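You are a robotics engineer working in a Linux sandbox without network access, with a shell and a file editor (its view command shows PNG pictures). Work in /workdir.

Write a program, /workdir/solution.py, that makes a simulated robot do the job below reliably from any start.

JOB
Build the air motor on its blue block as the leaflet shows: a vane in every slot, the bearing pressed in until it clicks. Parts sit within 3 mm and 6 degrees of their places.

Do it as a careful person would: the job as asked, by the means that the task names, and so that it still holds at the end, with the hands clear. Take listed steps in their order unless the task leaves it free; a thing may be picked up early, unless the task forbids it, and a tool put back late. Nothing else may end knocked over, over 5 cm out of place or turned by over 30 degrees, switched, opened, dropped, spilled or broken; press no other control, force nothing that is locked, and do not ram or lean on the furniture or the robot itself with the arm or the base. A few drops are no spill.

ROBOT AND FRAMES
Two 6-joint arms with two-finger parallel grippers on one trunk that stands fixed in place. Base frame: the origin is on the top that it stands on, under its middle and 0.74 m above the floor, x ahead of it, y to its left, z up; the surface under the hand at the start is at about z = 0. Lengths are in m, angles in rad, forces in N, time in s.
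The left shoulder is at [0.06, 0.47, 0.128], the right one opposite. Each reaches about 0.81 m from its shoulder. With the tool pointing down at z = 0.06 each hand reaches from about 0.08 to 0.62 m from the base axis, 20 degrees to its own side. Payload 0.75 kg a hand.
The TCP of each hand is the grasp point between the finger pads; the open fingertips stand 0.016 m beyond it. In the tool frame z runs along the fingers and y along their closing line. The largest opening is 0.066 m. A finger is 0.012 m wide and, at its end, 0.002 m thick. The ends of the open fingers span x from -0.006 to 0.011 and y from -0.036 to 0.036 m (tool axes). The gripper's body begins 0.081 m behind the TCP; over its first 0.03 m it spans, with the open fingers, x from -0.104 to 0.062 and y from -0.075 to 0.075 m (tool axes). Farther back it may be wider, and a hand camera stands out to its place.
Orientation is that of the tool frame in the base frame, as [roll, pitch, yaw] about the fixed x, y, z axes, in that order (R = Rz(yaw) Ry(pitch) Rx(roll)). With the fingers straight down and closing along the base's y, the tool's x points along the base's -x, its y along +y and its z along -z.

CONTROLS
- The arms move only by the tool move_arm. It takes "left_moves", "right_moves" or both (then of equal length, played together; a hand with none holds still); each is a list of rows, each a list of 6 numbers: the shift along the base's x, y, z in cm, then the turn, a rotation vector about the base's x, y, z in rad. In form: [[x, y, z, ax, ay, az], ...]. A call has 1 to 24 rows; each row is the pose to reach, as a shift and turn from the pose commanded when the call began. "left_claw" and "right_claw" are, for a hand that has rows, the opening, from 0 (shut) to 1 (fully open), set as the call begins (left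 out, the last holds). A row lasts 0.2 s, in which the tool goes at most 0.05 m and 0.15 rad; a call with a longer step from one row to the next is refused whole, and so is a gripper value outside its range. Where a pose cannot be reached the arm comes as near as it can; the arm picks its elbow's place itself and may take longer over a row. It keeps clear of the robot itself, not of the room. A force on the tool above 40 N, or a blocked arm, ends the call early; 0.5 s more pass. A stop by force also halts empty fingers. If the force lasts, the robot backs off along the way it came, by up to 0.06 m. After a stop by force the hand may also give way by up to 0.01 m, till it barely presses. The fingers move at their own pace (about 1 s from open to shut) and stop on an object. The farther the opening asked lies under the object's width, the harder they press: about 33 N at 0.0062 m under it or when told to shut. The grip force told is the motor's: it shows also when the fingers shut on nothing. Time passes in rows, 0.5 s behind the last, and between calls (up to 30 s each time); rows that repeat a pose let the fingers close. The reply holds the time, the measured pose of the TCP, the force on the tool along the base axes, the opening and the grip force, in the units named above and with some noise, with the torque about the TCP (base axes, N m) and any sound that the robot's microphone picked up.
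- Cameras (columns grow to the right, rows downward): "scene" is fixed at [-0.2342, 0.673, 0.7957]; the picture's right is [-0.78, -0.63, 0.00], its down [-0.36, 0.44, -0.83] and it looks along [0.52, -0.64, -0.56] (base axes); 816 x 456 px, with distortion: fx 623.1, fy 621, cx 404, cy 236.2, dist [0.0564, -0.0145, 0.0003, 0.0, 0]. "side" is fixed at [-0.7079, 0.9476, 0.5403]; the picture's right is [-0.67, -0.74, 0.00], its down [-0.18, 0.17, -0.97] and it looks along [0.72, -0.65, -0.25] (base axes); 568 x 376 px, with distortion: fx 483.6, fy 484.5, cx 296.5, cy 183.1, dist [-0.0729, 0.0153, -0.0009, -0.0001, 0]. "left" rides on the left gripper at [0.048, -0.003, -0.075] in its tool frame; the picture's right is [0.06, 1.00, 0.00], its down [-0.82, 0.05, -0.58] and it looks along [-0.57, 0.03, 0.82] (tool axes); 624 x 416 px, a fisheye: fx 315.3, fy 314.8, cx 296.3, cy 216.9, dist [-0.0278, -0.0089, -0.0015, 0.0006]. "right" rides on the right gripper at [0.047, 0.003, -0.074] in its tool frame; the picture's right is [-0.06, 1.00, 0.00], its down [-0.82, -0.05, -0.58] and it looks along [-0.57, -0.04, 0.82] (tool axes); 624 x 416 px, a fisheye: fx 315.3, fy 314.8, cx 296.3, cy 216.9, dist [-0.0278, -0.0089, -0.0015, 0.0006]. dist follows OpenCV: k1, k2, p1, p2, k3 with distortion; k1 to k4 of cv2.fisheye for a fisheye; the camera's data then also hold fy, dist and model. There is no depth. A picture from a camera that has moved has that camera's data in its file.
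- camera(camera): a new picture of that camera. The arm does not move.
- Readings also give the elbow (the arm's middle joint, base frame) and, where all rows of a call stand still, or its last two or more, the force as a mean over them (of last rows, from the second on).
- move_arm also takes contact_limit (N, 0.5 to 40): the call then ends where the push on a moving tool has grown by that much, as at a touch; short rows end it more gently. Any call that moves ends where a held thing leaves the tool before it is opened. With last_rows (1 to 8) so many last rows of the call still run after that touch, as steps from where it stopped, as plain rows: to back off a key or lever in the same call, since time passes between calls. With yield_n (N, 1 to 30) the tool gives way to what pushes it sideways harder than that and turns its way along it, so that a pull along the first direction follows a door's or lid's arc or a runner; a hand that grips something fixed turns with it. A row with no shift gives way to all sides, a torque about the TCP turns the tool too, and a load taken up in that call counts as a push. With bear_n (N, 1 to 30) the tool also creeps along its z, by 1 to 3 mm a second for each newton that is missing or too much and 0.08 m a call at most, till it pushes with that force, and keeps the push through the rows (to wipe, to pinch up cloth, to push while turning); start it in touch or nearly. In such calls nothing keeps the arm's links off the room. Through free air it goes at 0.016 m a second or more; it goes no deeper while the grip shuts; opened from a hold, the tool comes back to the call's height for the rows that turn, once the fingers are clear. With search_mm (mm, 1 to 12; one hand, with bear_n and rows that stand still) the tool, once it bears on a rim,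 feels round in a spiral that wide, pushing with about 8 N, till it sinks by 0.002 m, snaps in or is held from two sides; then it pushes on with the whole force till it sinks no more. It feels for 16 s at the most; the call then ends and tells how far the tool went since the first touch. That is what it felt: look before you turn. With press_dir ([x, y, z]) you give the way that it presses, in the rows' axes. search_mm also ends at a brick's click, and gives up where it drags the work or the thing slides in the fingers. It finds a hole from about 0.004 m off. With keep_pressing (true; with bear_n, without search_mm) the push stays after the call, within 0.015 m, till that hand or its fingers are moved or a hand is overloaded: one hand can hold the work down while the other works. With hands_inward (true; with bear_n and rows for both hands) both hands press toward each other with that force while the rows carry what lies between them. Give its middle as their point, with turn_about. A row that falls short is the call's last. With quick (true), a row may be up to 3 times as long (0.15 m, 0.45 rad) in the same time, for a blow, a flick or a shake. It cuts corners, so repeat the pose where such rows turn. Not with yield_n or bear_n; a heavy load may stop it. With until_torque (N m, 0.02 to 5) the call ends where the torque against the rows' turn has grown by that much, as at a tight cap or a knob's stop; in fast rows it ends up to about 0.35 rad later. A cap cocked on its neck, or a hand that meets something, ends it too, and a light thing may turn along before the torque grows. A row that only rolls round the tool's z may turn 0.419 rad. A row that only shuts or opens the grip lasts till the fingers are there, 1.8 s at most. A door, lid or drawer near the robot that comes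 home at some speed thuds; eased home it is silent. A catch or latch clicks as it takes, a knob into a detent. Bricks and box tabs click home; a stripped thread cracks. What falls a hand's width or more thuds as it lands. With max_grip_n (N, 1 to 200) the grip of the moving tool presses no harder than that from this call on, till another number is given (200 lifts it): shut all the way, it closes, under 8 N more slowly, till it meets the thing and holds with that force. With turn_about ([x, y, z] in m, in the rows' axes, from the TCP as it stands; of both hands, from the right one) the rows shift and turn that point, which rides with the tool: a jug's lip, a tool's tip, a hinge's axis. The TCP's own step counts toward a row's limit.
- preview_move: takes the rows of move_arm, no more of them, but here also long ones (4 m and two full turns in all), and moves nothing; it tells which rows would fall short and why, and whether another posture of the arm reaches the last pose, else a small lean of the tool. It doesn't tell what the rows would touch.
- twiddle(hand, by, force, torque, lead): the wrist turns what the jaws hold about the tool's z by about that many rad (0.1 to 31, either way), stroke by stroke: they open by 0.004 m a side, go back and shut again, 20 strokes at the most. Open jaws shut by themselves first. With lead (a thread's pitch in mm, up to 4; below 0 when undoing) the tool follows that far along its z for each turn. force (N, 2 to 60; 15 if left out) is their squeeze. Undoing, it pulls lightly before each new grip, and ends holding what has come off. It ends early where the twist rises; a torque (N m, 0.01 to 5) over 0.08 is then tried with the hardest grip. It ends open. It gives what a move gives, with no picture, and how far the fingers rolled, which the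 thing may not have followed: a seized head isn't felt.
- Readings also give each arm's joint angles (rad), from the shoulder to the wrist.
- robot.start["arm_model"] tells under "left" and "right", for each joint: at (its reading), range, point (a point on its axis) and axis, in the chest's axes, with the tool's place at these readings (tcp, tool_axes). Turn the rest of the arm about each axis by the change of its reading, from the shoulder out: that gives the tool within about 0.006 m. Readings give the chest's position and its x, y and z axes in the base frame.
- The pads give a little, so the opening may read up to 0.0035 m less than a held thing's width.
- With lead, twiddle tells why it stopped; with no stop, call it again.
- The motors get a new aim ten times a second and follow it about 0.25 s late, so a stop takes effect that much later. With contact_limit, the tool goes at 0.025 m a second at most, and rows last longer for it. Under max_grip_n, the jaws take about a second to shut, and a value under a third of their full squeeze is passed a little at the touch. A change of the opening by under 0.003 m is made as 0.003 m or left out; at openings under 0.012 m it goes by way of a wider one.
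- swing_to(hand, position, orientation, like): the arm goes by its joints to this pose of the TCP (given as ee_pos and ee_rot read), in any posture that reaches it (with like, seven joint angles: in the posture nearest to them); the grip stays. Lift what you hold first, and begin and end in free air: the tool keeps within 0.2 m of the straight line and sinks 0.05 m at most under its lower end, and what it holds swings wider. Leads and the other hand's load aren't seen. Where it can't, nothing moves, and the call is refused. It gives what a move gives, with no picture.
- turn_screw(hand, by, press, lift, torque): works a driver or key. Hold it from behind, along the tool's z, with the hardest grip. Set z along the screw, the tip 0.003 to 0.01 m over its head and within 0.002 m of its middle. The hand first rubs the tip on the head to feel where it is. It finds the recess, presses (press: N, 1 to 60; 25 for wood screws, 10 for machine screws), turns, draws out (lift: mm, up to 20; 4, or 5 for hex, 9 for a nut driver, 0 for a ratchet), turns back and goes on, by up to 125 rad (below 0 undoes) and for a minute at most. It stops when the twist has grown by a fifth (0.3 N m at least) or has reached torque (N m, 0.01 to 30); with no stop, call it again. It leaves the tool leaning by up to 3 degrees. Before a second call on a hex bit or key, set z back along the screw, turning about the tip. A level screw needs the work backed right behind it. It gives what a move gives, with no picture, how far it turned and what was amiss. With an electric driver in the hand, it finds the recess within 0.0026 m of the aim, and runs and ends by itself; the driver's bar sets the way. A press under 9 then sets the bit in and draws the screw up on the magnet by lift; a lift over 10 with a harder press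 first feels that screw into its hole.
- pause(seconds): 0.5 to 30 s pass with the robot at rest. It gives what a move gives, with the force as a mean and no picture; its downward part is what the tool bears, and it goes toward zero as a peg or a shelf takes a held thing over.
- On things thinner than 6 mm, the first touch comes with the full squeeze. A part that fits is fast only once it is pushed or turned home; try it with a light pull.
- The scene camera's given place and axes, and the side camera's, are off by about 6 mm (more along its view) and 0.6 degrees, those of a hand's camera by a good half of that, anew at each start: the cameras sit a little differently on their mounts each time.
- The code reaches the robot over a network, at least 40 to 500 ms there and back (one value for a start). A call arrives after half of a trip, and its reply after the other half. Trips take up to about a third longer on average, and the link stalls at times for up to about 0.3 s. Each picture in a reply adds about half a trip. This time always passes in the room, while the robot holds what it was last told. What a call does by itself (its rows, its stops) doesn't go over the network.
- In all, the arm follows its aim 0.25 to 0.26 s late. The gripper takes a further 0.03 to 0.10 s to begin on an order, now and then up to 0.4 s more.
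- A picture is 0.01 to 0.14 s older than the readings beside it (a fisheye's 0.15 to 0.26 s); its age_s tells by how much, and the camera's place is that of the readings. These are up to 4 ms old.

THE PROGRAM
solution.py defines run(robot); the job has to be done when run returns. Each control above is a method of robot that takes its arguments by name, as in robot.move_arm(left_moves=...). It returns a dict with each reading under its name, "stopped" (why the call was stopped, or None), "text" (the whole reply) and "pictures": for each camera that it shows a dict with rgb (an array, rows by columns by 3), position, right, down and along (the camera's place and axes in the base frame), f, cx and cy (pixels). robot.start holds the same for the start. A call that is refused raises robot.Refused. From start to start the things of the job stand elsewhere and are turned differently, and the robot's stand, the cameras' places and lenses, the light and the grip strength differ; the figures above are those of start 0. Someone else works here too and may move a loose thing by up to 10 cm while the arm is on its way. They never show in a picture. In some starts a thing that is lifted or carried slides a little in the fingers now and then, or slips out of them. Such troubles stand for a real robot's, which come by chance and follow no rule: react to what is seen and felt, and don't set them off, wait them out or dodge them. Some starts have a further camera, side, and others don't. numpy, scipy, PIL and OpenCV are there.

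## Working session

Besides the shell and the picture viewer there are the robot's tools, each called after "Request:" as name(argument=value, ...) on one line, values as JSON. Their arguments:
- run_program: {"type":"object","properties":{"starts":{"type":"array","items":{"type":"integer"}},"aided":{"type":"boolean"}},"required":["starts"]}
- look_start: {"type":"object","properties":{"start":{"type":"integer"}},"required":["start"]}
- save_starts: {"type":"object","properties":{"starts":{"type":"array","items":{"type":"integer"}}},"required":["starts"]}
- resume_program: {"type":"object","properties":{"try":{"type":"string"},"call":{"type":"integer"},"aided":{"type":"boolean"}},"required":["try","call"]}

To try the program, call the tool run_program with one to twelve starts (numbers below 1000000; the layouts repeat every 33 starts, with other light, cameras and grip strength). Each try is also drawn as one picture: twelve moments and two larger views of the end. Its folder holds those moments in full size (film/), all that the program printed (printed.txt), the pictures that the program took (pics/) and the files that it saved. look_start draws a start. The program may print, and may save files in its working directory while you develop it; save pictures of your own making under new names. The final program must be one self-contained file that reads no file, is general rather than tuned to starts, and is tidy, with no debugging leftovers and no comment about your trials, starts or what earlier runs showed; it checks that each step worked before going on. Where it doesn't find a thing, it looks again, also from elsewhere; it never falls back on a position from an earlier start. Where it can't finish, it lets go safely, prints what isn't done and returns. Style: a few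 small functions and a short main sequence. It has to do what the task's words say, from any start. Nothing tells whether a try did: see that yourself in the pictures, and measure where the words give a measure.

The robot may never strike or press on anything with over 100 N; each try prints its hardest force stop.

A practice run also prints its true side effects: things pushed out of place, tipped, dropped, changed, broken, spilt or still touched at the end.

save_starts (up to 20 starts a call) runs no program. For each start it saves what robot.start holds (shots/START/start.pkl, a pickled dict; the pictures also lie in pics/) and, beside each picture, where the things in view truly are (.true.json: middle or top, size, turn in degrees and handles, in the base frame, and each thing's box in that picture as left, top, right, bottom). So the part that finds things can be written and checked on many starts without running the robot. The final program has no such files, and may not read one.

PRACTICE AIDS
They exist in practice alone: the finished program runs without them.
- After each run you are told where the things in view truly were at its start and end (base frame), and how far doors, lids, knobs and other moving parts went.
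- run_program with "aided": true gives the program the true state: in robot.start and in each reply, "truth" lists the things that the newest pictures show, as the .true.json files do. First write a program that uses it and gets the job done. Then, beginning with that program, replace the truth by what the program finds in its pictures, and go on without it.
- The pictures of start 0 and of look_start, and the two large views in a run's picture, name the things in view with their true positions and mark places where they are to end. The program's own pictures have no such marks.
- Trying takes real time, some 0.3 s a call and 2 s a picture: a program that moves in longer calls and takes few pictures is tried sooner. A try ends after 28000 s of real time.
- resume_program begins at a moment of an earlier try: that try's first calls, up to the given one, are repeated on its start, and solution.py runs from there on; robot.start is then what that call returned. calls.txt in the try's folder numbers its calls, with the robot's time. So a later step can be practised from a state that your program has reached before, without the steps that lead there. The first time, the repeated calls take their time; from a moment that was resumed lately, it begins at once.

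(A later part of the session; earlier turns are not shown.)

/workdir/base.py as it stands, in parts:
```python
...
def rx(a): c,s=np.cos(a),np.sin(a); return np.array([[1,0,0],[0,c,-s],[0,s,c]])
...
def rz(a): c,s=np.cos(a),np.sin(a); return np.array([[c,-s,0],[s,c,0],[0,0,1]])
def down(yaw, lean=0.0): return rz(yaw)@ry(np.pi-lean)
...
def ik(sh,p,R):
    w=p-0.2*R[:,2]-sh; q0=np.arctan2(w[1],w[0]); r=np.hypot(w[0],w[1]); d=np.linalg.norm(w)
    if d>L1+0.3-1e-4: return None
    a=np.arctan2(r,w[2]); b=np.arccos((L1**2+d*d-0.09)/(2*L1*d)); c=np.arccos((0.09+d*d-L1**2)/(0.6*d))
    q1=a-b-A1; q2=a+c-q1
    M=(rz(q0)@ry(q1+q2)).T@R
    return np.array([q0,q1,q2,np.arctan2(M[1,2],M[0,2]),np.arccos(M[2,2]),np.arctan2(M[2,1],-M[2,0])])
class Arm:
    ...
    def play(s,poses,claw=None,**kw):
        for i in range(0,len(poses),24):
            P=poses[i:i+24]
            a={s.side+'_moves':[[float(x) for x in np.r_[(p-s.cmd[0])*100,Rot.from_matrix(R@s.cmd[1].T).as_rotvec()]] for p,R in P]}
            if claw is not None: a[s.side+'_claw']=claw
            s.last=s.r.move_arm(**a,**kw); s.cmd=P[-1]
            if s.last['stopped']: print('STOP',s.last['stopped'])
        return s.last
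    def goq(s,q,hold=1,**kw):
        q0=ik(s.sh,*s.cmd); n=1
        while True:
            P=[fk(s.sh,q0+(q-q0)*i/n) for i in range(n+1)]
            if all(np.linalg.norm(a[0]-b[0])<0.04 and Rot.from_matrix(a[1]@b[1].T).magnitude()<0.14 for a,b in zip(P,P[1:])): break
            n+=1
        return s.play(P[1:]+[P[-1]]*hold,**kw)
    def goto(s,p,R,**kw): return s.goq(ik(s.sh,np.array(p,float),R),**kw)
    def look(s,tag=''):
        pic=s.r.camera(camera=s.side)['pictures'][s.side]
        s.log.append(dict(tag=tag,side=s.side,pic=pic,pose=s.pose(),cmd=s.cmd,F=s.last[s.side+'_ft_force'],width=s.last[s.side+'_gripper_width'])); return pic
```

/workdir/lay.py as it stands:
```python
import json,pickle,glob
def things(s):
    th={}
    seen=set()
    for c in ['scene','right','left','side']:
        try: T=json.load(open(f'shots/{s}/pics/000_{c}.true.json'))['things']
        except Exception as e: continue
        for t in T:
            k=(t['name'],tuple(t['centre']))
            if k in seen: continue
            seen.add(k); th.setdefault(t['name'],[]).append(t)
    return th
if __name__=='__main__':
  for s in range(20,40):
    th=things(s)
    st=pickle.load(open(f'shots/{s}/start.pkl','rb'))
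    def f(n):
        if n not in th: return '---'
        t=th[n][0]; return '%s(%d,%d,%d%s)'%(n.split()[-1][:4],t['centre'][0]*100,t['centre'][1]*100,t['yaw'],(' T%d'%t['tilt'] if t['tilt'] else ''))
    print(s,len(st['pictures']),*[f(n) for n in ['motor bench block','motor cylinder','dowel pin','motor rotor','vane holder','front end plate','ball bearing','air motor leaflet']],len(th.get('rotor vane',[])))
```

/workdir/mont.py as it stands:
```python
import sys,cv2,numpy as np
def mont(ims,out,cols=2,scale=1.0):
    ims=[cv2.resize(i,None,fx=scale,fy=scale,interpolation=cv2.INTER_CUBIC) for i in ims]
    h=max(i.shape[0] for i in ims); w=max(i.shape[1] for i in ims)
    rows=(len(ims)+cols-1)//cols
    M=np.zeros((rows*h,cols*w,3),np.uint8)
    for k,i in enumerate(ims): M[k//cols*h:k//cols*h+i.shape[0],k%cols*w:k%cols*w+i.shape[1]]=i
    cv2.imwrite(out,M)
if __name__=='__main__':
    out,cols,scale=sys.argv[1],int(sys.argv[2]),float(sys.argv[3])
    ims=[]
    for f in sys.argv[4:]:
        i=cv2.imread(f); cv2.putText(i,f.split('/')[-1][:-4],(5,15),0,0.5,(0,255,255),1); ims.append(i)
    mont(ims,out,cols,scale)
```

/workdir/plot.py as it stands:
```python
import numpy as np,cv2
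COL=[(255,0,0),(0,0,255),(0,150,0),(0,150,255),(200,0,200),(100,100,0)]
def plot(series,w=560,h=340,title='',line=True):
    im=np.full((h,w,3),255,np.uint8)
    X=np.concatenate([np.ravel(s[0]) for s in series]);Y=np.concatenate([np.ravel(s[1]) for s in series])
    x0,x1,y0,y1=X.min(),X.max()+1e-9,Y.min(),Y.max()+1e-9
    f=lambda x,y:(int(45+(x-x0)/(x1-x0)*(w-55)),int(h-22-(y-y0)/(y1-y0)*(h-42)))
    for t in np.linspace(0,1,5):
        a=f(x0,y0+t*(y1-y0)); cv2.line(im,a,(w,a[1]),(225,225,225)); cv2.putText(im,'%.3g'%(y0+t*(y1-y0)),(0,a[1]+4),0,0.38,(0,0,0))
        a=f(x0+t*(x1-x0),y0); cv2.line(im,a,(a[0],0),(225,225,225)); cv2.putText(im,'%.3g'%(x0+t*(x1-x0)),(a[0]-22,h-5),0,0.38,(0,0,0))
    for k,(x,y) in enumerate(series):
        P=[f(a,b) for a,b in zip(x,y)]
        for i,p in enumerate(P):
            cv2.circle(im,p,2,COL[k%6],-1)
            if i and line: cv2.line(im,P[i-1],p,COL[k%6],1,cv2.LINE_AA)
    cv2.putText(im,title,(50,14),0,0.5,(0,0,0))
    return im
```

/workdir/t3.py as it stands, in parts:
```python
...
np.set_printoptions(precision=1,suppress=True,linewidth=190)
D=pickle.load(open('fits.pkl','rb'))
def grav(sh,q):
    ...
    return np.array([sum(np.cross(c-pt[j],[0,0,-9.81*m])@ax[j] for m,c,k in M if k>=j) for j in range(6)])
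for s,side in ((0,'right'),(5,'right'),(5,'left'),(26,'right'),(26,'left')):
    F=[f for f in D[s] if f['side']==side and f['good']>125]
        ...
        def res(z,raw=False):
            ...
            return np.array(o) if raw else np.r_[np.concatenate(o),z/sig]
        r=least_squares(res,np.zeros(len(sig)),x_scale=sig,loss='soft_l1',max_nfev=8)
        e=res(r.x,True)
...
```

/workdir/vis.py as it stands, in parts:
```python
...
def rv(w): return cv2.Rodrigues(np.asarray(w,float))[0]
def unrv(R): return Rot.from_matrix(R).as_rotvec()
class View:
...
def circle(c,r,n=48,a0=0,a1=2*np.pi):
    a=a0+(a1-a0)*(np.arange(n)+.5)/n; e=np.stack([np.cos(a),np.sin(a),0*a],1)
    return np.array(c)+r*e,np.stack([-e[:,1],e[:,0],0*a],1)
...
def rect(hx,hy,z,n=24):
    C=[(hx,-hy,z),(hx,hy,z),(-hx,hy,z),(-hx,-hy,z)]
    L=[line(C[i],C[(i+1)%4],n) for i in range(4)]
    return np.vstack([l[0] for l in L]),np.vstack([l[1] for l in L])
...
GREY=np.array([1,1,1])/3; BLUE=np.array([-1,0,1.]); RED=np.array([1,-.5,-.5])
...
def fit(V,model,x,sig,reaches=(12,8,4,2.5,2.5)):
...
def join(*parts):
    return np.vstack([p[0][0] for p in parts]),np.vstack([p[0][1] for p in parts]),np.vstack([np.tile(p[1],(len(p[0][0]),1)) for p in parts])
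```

```bash
cd /workdir; python3 - <<'E'
s=open('t3.py').read()
s=s.replace("r=least_squares(res,np.zeros(len(sig)),x_scale=sig,loss='soft_l1',max_nfev=8)","r=gn(res,sig)")
s=s.replace("D=pickle","""class O: pass
def gn(res,sig):
    x=np.zeros(len(sig))
    for it in range(2):
        r0=res(x); J=np.stack([(res(x+d)-r0)/1e-3 for d in np.diag(sig)*1e-3],1); dx=np.zeros(len(x)); w=np.ones(len(r0))
        for k in range(8):
            dx=-np.linalg.solve((J.T*w)@J,(J.T*w)@r0); r=r0+J@dx; w=1/np.sqrt(1+(r/2)**2); w[-len(x):]=1
        x=x+dx*sig
    o=O(); o.x=x; o.cost=np.sum(np.sqrt(1+r**2)-1); return o
D=pickle""")
s=s.replace("(26,'right'),(26,'left')","(26,'right')")
open('t3.py','w').write(s)
E
python3 t3.py
```

```text
0 right 54 off q cost 238 [0.3 0.2 0.2 1.6 1.4 0.7]
0 right 54 off+grav q cost 226 [0.3 0.2 0.3 1.3 1.2 0.5]
0 right 54 off+sign q cost 236 [0.3 0.2 0.2 1.7 1.2 0.5]
0 right 54 off+grav+dir q cost 223 [0.3 0.2 0.3 1.3 1.2 0.5]
    blk [-0.2 -0.7  8.8] mount [ 6.2  3.  -6.7  0.1  2.1 -1.3] [ 12.4  -1.8  13.4 -30.2  -6.2 -51.5] [ 0.   0.2 -3.  -1.9  1.2 -9.5] [ 0.  -0.2 -0.2  0.1 -0.2  0.2]
0 right 54 off+grav+scale q cost 220 [0.3 0.2 0.3 1.3 1.2 0.6]
0 right 54 off+grav+sign q cost 225 [0.3 0.2 0.3 1.1 1.2 0.5]
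0 right 54 all q cost 215 [0.3 0.2 0.3 1.2 1.2 0.7]
    blk [-0.2 -0.7  9. ] mount [ 6.2  3.  -6.3  0.1  2.2 -1.3] [ 12.1  -3.2   6.3 -30.2  -2.7 -51.6] [ 0.   0.5 -2.1 -1.3 -4.2  0.2] [ 0.1 -0.2 -0.2 -0.  -0.2  0.1] [ 0.4 -0.1  0.9 -0.1 -1.6 -0.3] [ 0.  -0.5  1.   0.1  0.4 -0.3]
0 right 54 all qr cost 226 [0.3 0.3 0.3 1.7 1.6 0.7]
5 right 53 off q cost 178 [0.4 0.3 0.2 1.8 1.6 0.6]
5 right 53 off+grav q cost 172 [0.4 0.3 0.2 1.9 1.6 0.5]
5 right 53 off+sign q cost 178 [0.4 0.3 0.2 1.8 1.6 0.6]
5 right 53 off+grav+dir q cost 169 [0.4 0.3 0.2 1.8 1.5 0.6]
    blk [-1.5 -3.2  2.3] mount [-0.2  1.1  1.3 -6.4  1.8 -0.9] [ -4.6   1.2  13.9 -10.1  26.8 -47.2] [ 0.  -0.2 -3.7 -1.4  1.6 -2.3] [-0.  -0.  -0.2  0.2  0.  -0.2]
5 right 53 off+grav+scale q cost 170 [0.4 0.3 0.2 1.9 1.6 0.5]
5 right 53 off+grav+sign q cost 171 [0.4 0.3 0.2 1.8 1.6 0.5]
5 right 53 all q cost 166 [0.4 0.3 0.2 1.9 1.4 0.6]
    blk [-1.6 -3.2  2.1] mount [-0.2  1.1  1.5 -6.4  2.3 -0.9] [ -4.9   2.    9.7 -10.2  31.6 -47.1] [ 0.  -0.4 -3.  -8.6 -4.9 -2. ] [-0.  -0.  -0.2  0.2 -0.1 -0.2] [ 0.3  1.1 -0.2 -5.6 -2.7  0. ] [0.  0.3 1.5 0.  0.1 0.1]
5 right 53 all qr cost 186 [0.3 0.3 0.2 1.7 1.6 0.7]
5 left 30 off q cost 90 [0.4 0.4 0.3 2.  2.  0.7]
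5 left 30 off+grav q cost 86 [0.5 0.4 0.3 2.1 2.1 0.5]
5 left 30 off+sign q cost 86 [0.4 0.4 0.3 2.  2.  0.5]
5 left 30 off+grav+dir q cost 82 [0.5 0.4 0.2 2.1 2.2 0.6]
    blk [ 0.7 -1.2 -3.5] mount [ 2.3  0.8 -2.7 -3.1 -2.3 -1.1] [-18.5  -0.2   3.3  25.2 -34.  -67. ] [ 0.  -0.2  0.1 -1.4 -2.7  1.4] [ 0.1  0.1 -0.2  0.  -0.2 -0.3]
5 left 30 off+grav+scale q cost 82 [0.5 0.5 0.3 2.1 2.1 0.6]
5 left 30 off+grav+sign q cost 84 [0.5 0.4 0.3 2.  2.2 0.5]
5 left 30 all q cost 77 [0.5 0.4 0.3 1.9 2.  0.4]
    blk [ 0.7 -1.1 -3.4] mount [ 2.3  0.8 -2.2 -3.1 -2.  -1.1] [-17.1  -3.5   5.2  25.2 -28.  -67.1] [ 0.   0.4 -0.5 -1.6 -4.9 -0.7] [ 0.1  0.  -0.2  0.  -0.1 -0.4] [ 1.3 -2.7 -0.8 -2.1 -3.2 -0. ] [ 0.  -0.6  0.8 -0.3 -0.1  0.2]
5 left 30 all qr cost 91 [0.3 0.3 0.2 2.5 1.6 0.9]
26 right 31 off q cost 61 [0.2 0.2 0.1 0.8 0.7 0.4]
26 right 31 off+grav q cost 58 [0.2 0.2 0.1 0.6 0.6 0.4]
26 right 31 off+sign q cost 57 [0.2 0.2 0.1 0.7 0.6 0.4]
26 right 31 off+grav+dir q cost 53 [0.2 0.2 0.1 0.9 0.6 0.4]
    blk [0.3 1.  6.7] mount [-3.2  1.9  8.5 -6.3 -6.9 -0.7] [ -2.9   0.4   7.6  14.5  -7.7 -18.6] [ 0.  -0.3 -2.2 -2.2  5.2 25.7] [ 0.2  0.  -0.1 -0.   0.1  0.2]
26 right 31 off+grav+scale q cost 50 [0.2 0.2 0.1 0.7 0.6 0.4]
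26 right 31 off+grav+sign q cost 55 [0.2 0.2 0.1 0.8 0.6 0.4]
26 right 31 all q cost 46 [0.2 0.2 0.1 0.8 0.7 0.4]
    blk [0.3 1.1 7.2] mount [-3.2  2.   7.8 -6.4 -6.6 -0.7] [ -0.8  -2.9  23.3  14.4  -4.7 -19.2] [  0.    0.9  -5.9 -14.2   1.7   0.2] [ 0.2  0.  -0.1 -0.   0.   0.2] [ -1.7 -10.5  -3.8  -6.4  -3.6   0.4] [ 0.  -0.5  3.7  0.6  0.3  0.8]
26 right 31 all qr cost 66 [0.2 0.2 0.1 1.3 1.  0.7]
```

```bash
cd /workdir; cat > t4.py <<'E'
from vis import *
from lay import things
np.set_printoptions(precision=2,suppress=True,linewidth=190)
D=pickle.load(open('fits.pkl','rb'))
for s in (0,5,26):
    F=[f for f in D[s] if f['tag']=='small' and f['good']>115]
    b=np.array(things(s)['motor bench block'][0]['centre'])*[1,1,0]+[0,0,.032]
    Mp=np.mean([f['pose'][1].T@(f['told'][0]-f['pose'][0]) for f in F],0); MR=Rot.from_matrix([f['pose'][1].T@f['told'][1] for f in F]).mean().as_matrix()
    t=np.array([(b-f['cam'][0])@f['cam'][1] for f in F]); a=np.array([(b-f['told'][0])@f['told'][1] for f in F]); e=np.array([(b-f['pose'][0]-f['pose'][1]@Mp)@(f['pose'][1]@MR) for f in F])
    print(s,'motion',t.std(0)*1e3,'told',(t-a).std(0)*1e3,'ee',(t-e).std(0)*1e3,'avg',(t-(a+e)/2).std(0)*1e3,'diff',(a-e).std(0)*1e3)
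import glob
for s in range(0,12):
    st=pickle.load(open(f'shots/{s}/start.pkl','rb'))
    o=[]
    for side in ('left','right'):
        V=View(st['pictures'][side]); p=np.array(st[side+'_ee_pos']); R=Rot.from_euler('xyz',st[side+'_ee_rot']).as_matrix()
        o+=[R.T@(V.p-p)*1e3,unrv(R.T@V.R),V.f[0],V.c]
    print(*o)
from mont import mont
mont([cv2.imread(f'shots/{s}/pics/000_{c}.png')[130:260,150:450] for s in range(6) for c in ('left','right')],'v/a.png',4,1.3)
E
python3 t4.py
```

```text
0 motion [1.78 3.04 1.77] told [0.24 0.31 0.16] ee [0.2  0.27 0.14] avg [0.2  0.28 0.14] diff [0.17 0.13 0.13]
5 motion [1.64 5.78 2.87] told [0.17 0.2  0.2 ] ee [0.23 0.24 0.16] avg [0.17 0.19 0.15] diff [0.2  0.21 0.2 ]
26 motion [1.79 4.47 2.79] told [0.14 0.12 0.11] ee [0.17 0.11 0.15] avg [0.14 0.08 0.11] diff [0.14 0.15 0.15]
[ 47.34  -2.44 -74.83] [-0.49 -0.46  1.46] 315.3 [296.3 216.9] [ 48.17   2.48 -74.49] [-0.47 -0.5   1.57] 315.3 [296.3 216.9]
[ 47.    -2.35 -75.25] [-0.49 -0.46  1.46] 315.3 [296.3 216.9] [ 48.23   2.66 -75.08] [-0.47 -0.5   1.57] 315.3 [296.3 216.9]
[ 47.21  -2.64 -74.79] [-0.49 -0.46  1.46] 315.3 [296.3 216.9] [ 48.43   2.5  -75.48] [-0.47 -0.5   1.57] 315.3 [296.3 216.9]
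[ 47.02  -2.68 -74.82] [-0.49 -0.46  1.46] 315.3 [296.3 216.9] [ 48.68   2.52 -75.18] [-0.47 -0.5   1.58] 315.3 [296.3 216.9]
[ 46.8   -2.36 -74.85] [-0.49 -0.46  1.46] 315.3 [296.3 216.9] [ 48.43   2.3  -75.57] [-0.47 -0.5   1.58] 315.3 [296.3 216.9]
[ 46.98  -2.55 -74.78] [-0.49 -0.46  1.46] 315.3 [296.3 216.9] [ 48.48   2.28 -75.08] [-0.47 -0.5   1.57] 315.3 [296.3 216.9]
[ 47.25  -2.59 -75.23] [-0.49 -0.46  1.46] 315.3 [296.3 216.9] [ 48.67   2.63 -74.98] [-0.47 -0.5   1.57] 315.3 [296.3 216.9]
[ 47.15  -2.45 -75.04] [-0.49 -0.46  1.46] 315.3 [296.3 216.9] [ 48.48   2.55 -75.18] [-0.47 -0.5   1.57] 315.3 [296.3 216.9]
[ 46.93  -2.51 -74.99] [-0.49 -0.46  1.46] 315.3 [296.3 216.9] [ 48.38   2.41 -75.27] [-0.47 -0.5   1.58] 315.3 [296.3 216.9]
[ 49.16  -2.45 -73.69] [-0.49 -0.46  1.46] 315.3 [296.3 216.9] [ 48.53   2.33 -75.17] [-0.47 -0.5   1.57] 315.3 [296.3 216.9]
[ 47.18  -2.55 -75.37] [-0.49 -0.46  1.46] 315.3 [296.3 216.9] [ 48.73   2.41 -75.17] [-0.47 -0.5   1.57] 315.3 [296.3 216.9]
[ 47.11  -2.41 -75.04] [-0.49 -0.46  1.46] 315.3 [296.3 216.9] [ 48.73   2.56 -75.37] [-0.47 -0.5   1.57] 315.3 [296.3 216.9]
```

View /workdir/v/a.png

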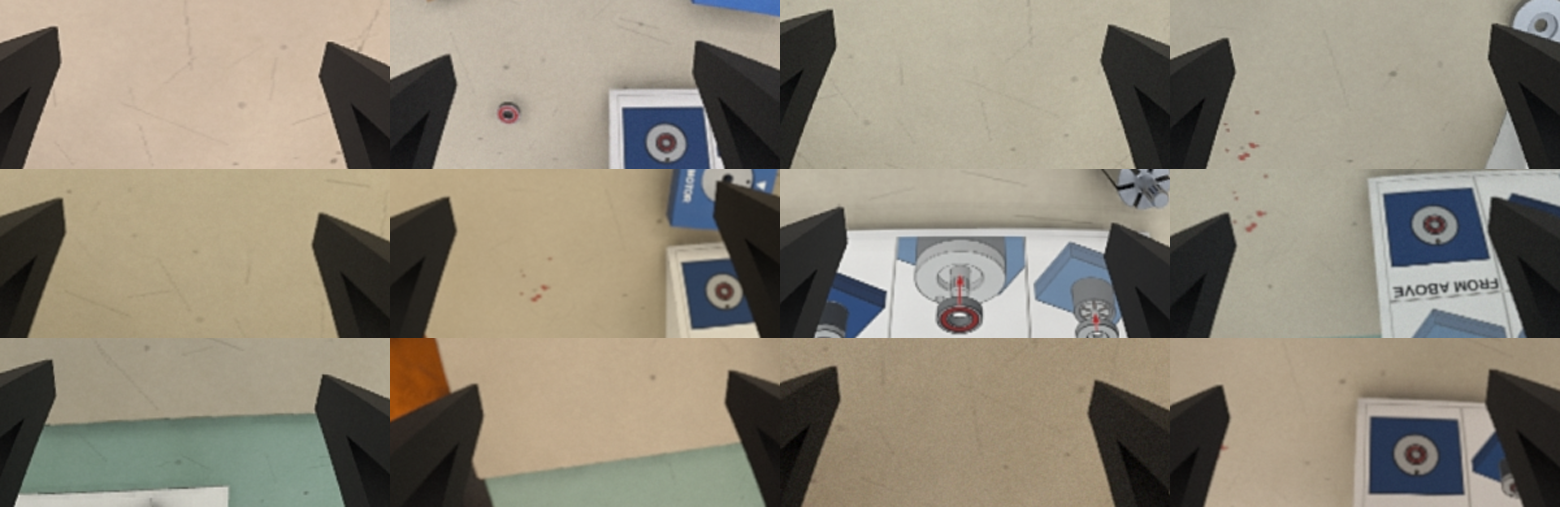

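```bash
cd /workdir; cat base.py > solution.py; cat >> solution.py <<'E'
def run(robot):
    A=Arm(robot,'right'); c=[0.304,-0.149]
    A.goto([c[0],c[1],0.12],down(np.arctan2(c[1]-A.sh[1],c[0]-A.sh[0])),hold=2)
    q=ik(A.sh,*A.cmd)
    for j in range(5):
        q[j]+=0.04; A.goq(q); A.look('j%d'%j)
        for k in range(16):
            q[j]+=0.0005; A.goq(q,hold=0); A.look('j%d'%j)
        q[j]-=0.048; A.goq(q)
    for k in range(20):
        A.play([(A.cmd[0]+[0,0,-0.001],A.cmd[1])]); A.look('z')
    for w in (0.8,0.6,0.45,0.3,0.2,0.1,0.05,0):
        A.play([A.cmd]*5,claw=w); A.look('claw'); print(w,A.last['right_gripper_width'],A.last['right_grip_force'])
    pickle.dump(A.log,open('log.pkl','wb'))
E
```

```text
(no output)
```

Request:
run_program(starts=[0], aided=true)

```text
start 0: the program ran to its end; ended at 112 s after 232 calls; force stops 0; side effects: none; picture: runs/007_start0/film.png
truly, at the start (base frame, m): motor bench block middle [0.304, -0.149, 0.017], turned 176.0 degrees; motor cylinder middle [0.36, -0.007, 0.023], turned 37.0 degrees; dowel pin middle [0.164, 0.082, 0.039], turned -120.0 degrees; motor rotor middle [0.117, -0.018, 0.042], turned -88.0 degrees; rotor vane middle [0.266, -0.291, 0.028], turned 23.0 degrees; rotor vane middle [0.279, -0.324, 0.028], turned 23.0 degrees; rotor vane middle [0.293, -0.357, 0.028], turned 23.0 degrees; rotor vane middle [0.307, -0.391, 0.028], turned 23.0 degrees; rotor vane middle [0.321, -0.424, 0.028], turned 23.0 degrees; rotor vane middle [0.335, -0.457, 0.028], turned 23.0 degrees; front end plate middle [0.127, -0.32, 0.006], turned 47.0 degrees; ball bearing middle [0.512, -0.399, 0.004], turned 157.0 degrees; vane holder middle [0.3, -0.374, 0.009], turned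 -67.0 degrees; fuse stand middle [0.275, 0.74, 0.007], turned 0.0 degrees; air motor leaflet middle [0.565, -0.068, 0.133], turned -88.0 degrees
truly, at the end (base frame, m): motor bench block middle [0.304, -0.149, 0.017], turned 176.0 degrees; motor cylinder middle [0.36, -0.007, 0.023], turned 37.0 degrees; dowel pin middle [0.164, 0.082, 0.039], turned -120.0 degrees; motor rotor middle [0.117, -0.018, 0.042], turned -88.0 degrees; rotor vane middle [0.266, -0.291, 0.028], turned 23.0 degrees; rotor vane middle [0.279, -0.324, 0.028], turned 23.0 degrees; rotor vane middle [0.293, -0.357, 0.028], turned 23.0 degrees; rotor vane middle [0.307, -0.391, 0.028], turned 23.0 degrees; rotor vane middle [0.321, -0.424, 0.028], turned 23.0 degrees; rotor vane middle [0.335, -0.457, 0.028], turned 23.0 degrees; front end plate middle [0.127, -0.32, 0.006], turned 47.0 degrees; ball bearing middle [0.512, -0.399, 0.004], turned 157.0 degrees; vane holder middle [0.3, -0.374, 0.009], turned -67.0 degrees; air motor leaflet middle [0.565, -0.068, 0.133], turned -88.0 degrees; rotor holder middle [0.183, 0.115, 0.01], turned -120.0 degrees; fuse stand middle [0.275, 0.74, 0.007], turned 0.0 degrees
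0.8 0.053 0.1
0.6 0.04 0.0
0.45 0.03 0.1
0.3 0.02 0.0
0.2 0.013 0.1
0.1 0.006 0.1
0.05 0.004 0.1
0 0.0 25.6
```

```bash
cd /workdir; cat > t5.py <<'E'
from vis import *
from lay import things
from plot import plot
from mont import mont
np.set_printoptions(precision=2,suppress=True,linewidth=170)
def geom(g): return join((rect(g[0],g[1],.034),BLUE),(circle([0,0,g[2]],g[3],60),np.array([1,0,0.])),(circle([0,0,g[2]],g[4],20),-GREY),(circle([g[7],g[5],g[2]],g[6],10),-GREY))
g0=np.array([.06,.055,.03155,.02866,.0063,.0246,.00217,0])
def camof(V,x): return V.p+x[:3],rv(x[3:])@V.R
L=pickle.load(open(f'runs/007_start0/log.pkl','rb')); b=things(0)['motor bench block'][0]
Rb=rz(np.radians(b['yaw'])); c=np.array(b['centre'])*[1,1,0]; sh=np.array([.06,-.47,.128])
P,T,W=geom(g0); P=P@Rb.T+c; T=T@Rb.T
for l in L:
    V=View(l['pic'])
    def model(x):
        p,R=camof(V,x); return (P-p)@R,T@R,W
    x,i=fit(V,model,np.array([-4.3,-3.6,6,-16,-24,64])*1e-3,[.005]*3+[.04]*3,(12,8,4,2.5,2.5))
    p,R=camof(V,x); b0=c+[0,0,.032]
    l['t']=(b0-p)@R
ims=[]
for tag in ['j0','j1','j2','j3','j4','z']:
    F=[l for l in L if l['tag']==tag]
    R=F[0]['pic']; R=np.array([R['right'],R['down'],R['along']]).T
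    d=-np.array([l['t']-F[0]['t'] for l in F])@R.T@rz(0.92)*1e3
    qq=np.array([ik(sh,*l['pose']) for l in F]); qq=(qq-qq[0])*1e3
    ims.append(plot([(np.arange(len(F)),d[:,k]) for k in range(3)],title=tag+' mm rad/tan/z',h=260))
    ims.append(plot([(np.arange(len(F)),qq[:,k]) for k in range(5)],title=tag+' q read',h=260))
mont(ims,'v/a.png',4,0.8)
mont([l['pic']['rgb'][100:,100:520,::-1] for l in L if l['tag']=='claw'],'v/b.png',4,1)
E
python3 t5.py
```

```text
(no output)
```

View /workdir/v/a.png

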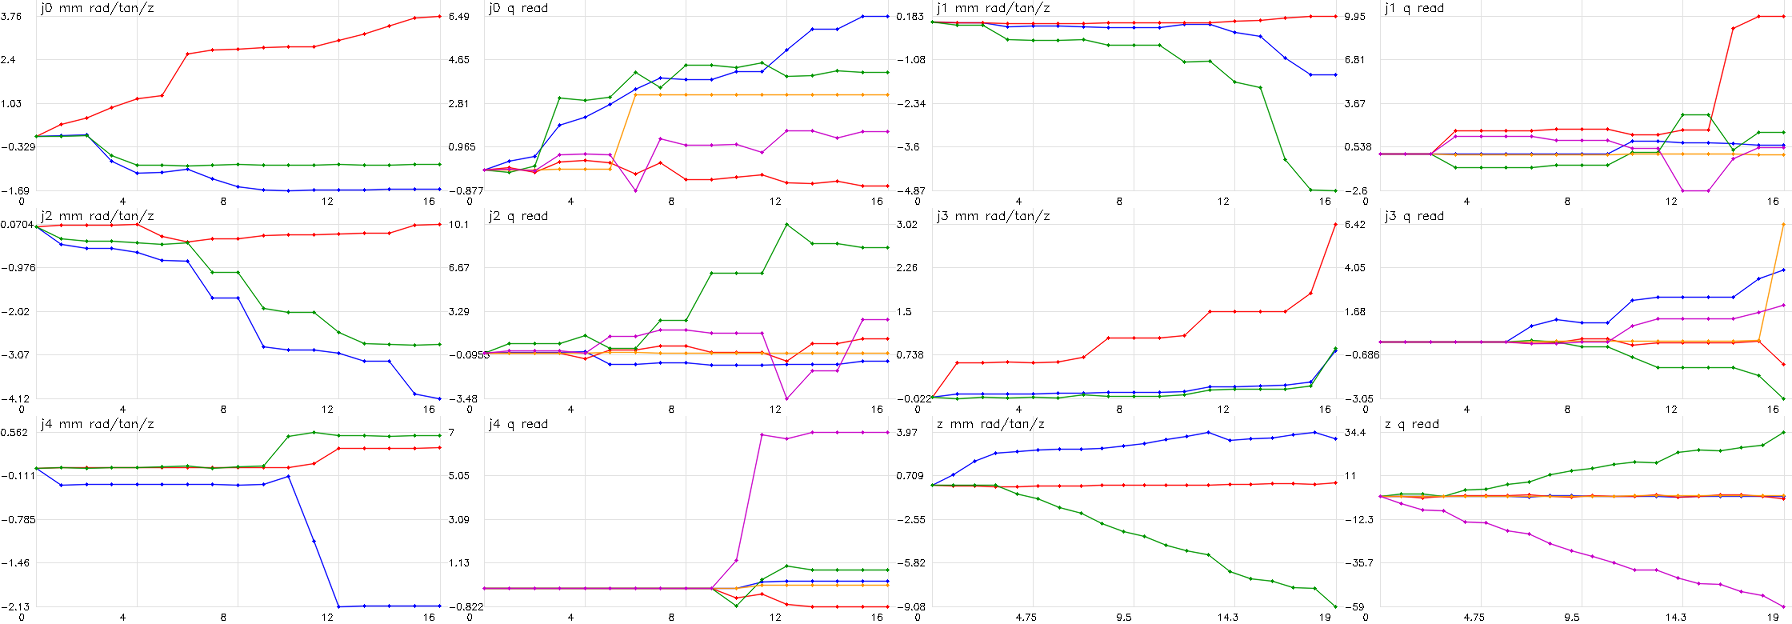

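View /workdir/v/b.png

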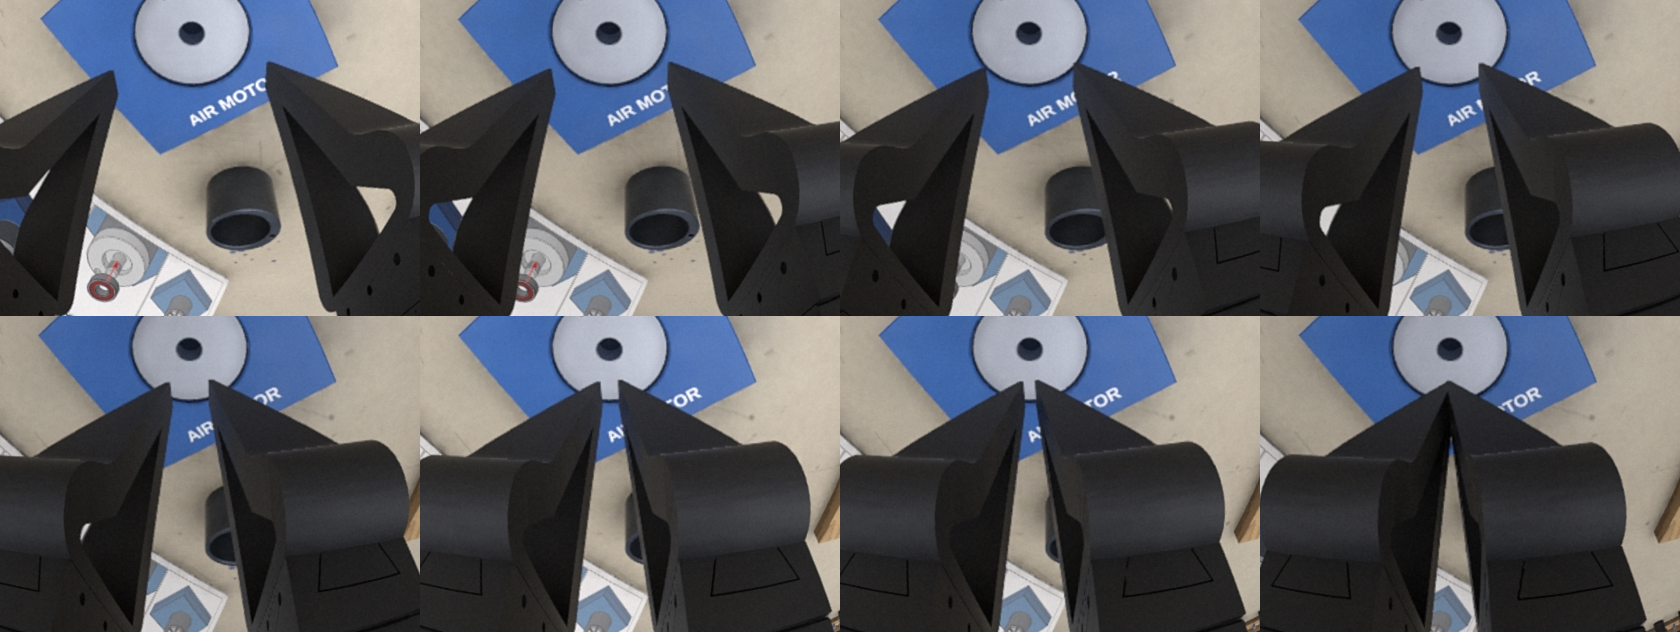

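```bash
cd /workdir; cat base.py > solution.py; cat >> solution.py <<'E'
def run(robot):
    T={}
    for t in robot.start['truth']: T.setdefault(t['name'],t)
    rng=np.random.default_rng(1)
    A=Arm(robot,'right')
    def az(c): return np.arctan2(c[1]-A.sh[1],c[0]-A.sh[0])
    c=np.array(T['motor bench block']['centre'])
    for yaw,lean,roll in ((0,0,0),(-1.2,0.1,.2),(-2.4,-.2,0),(1.2,0.3,-.2),(2.4,0,0),(0,.4,0)):
        R=down(az(c)+yaw,lean)@rx(roll); A.goto(c+[0,0,.02]-R@[-.02,0,.09],R,hold=2); A.look('block')
    for n,h,views in (('motor cylinder',.045,((0,-.2),(-.7,.3),(1.,0.))),('motor rotor',.083,((0,0),(-.5,.3),(.4,.7),(0,-.35))),('dowel pin',.073,((0,0.1),(-.5,.4),(0,.7))),('front end plate',.012,((0,0),(-1.5,.4),(1.5,-.3))),('rotor vane',.05,((-.3,0),(-1.2,.3),(-1.9,.5),(1.2,0))),('ball bearing',.008,((0,0),(-.5,.5),(1.,-.3)))):
        c=np.array(T[n]['centre']); c[2]=h
        for yaw,lean in views:
            R=down(az(c)+yaw,lean); p=c-R@[0,0,.04]
            if ik(A.sh,p,R) is None: print('no',n,yaw,lean); continue
            pc,Rc=A.cmd; 
            up=np.r_[pc[:2],.13]
            while ik(A.sh,up,Rc) is None: up[:2]+=(A.sh-up)[:2]*.01
            A.goto(up,Rc)
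            up=np.r_[p[:2],.13]
            while ik(A.sh,up,R) is None: up[:2]+=(A.sh-up)[:2]*.01
            A.goto(up,R); A.goto(p+[0,0,.003],R,hold=2); A.look(n)
    pickle.dump(A.log,open('log.pkl','wb'))
E
```

```text
(no output)
```

Request:
run_program(starts=[5], aided=true)

```text
start 5: the program ran to its end; ended at 140 s after 90 calls; force stops 0; side effects: none; picture: runs/008_start5/film.png
truly, at the start (base frame, m): motor bench block middle [0.303, 0.003, 0.017], turned 131.0 degrees; motor cylinder middle [0.11, -0.109, 0.023], turned 115.0 degrees; dowel pin middle [0.262, 0.154, 0.039], turned -120.0 degrees; motor rotor middle [0.156, -0.025, 0.042], turned -142.0 degrees; rotor vane middle [0.205, -0.273, 0.028], turned 28.0 degrees; rotor vane middle [0.222, -0.305, 0.028], turned 28.0 degrees; rotor vane middle [0.239, -0.337, 0.028], turned 28.0 degrees; rotor vane middle [0.255, -0.369, 0.028], turned 28.0 degrees; rotor vane middle [0.272, -0.401, 0.028], turned 28.0 degrees; rotor vane middle [0.289, -0.433, 0.028], turned 28.0 degrees; front end plate middle [0.205, -0.139, 0.006], turned -142.0 degrees; ball bearing middle [0.302, -0.19, 0.004], turned 67.0 degrees; vane holder middle [0.247, -0.353, 0.009], turned -62.0 degrees; rotor holder middle [0.281, 0.187, 0.01], turned -120.0 degrees; air motor leaflet middle [0.521, -0.124, 0.133], turned -92.0 degrees; fuse stand middle [0.225, 0.79, 0.007], turned 0.0 degrees
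truly, at the end (base frame, m): motor bench block middle [0.303, 0.003, 0.017], turned 131.0 degrees; motor cylinder middle [0.11, -0.109, 0.023], turned 115.0 degrees; dowel pin middle [0.262, 0.154, 0.039], turned -120.0 degrees; motor rotor middle [0.156, -0.025, 0.042], turned -142.0 degrees; rotor vane middle [0.205, -0.273, 0.028], turned 28.0 degrees; rotor vane middle [0.222, -0.305, 0.028], turned 28.0 degrees; rotor vane middle [0.239, -0.337, 0.028], turned 28.0 degrees; rotor vane middle [0.255, -0.369, 0.028], turned 28.0 degrees; rotor vane middle [0.272, -0.401, 0.028], turned 28.0 degrees; rotor vane middle [0.289, -0.433, 0.028], turned 28.0 degrees; front end plate middle [0.205, -0.139, 0.006], turned -142.0 degrees; ball bearing middle [0.302, -0.19, 0.004], turned 67.0 degrees; vane holder middle [0.247, -0.353, 0.009], turned -62.0 degrees; air motor leaflet middle [0.521, -0.124, 0.133], turned -92.0 degrees; rotor holder middle [0.281, 0.187, 0.01], turned -120.0 degrees; fuse stand middle [0.225, 0.79, 0.007], turned 0.0 degrees
no dowel pin 0 0.1
```

```bash
cd /workdir
python3 - <<'E'
from vis import *
from mont import mont
L=pickle.load(open('runs/008_start5/log.pkl','rb'))
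print([l['tag'] for l in L])
mont([l['pic']['rgb'][0:230,200:400,::-1] for l in L if l['tag'] in('motor rotor','dowel pin')],'v/a.png',3,3)
E
```

```text
['block', 'block', 'block', 'block', 'block', 'block', 'motor cylinder', 'motor cylinder', 'motor cylinder', 'motor rotor', 'motor rotor', 'motor rotor', 'motor rotor', 'dowel pin', 'dowel pin', 'front end plate', 'front end plate', 'front end plate', 'rotor vane', 'rotor vane', 'rotor vane', 'rotor vane', 'ball bearing', 'ball bearing', 'ball bearing']
```

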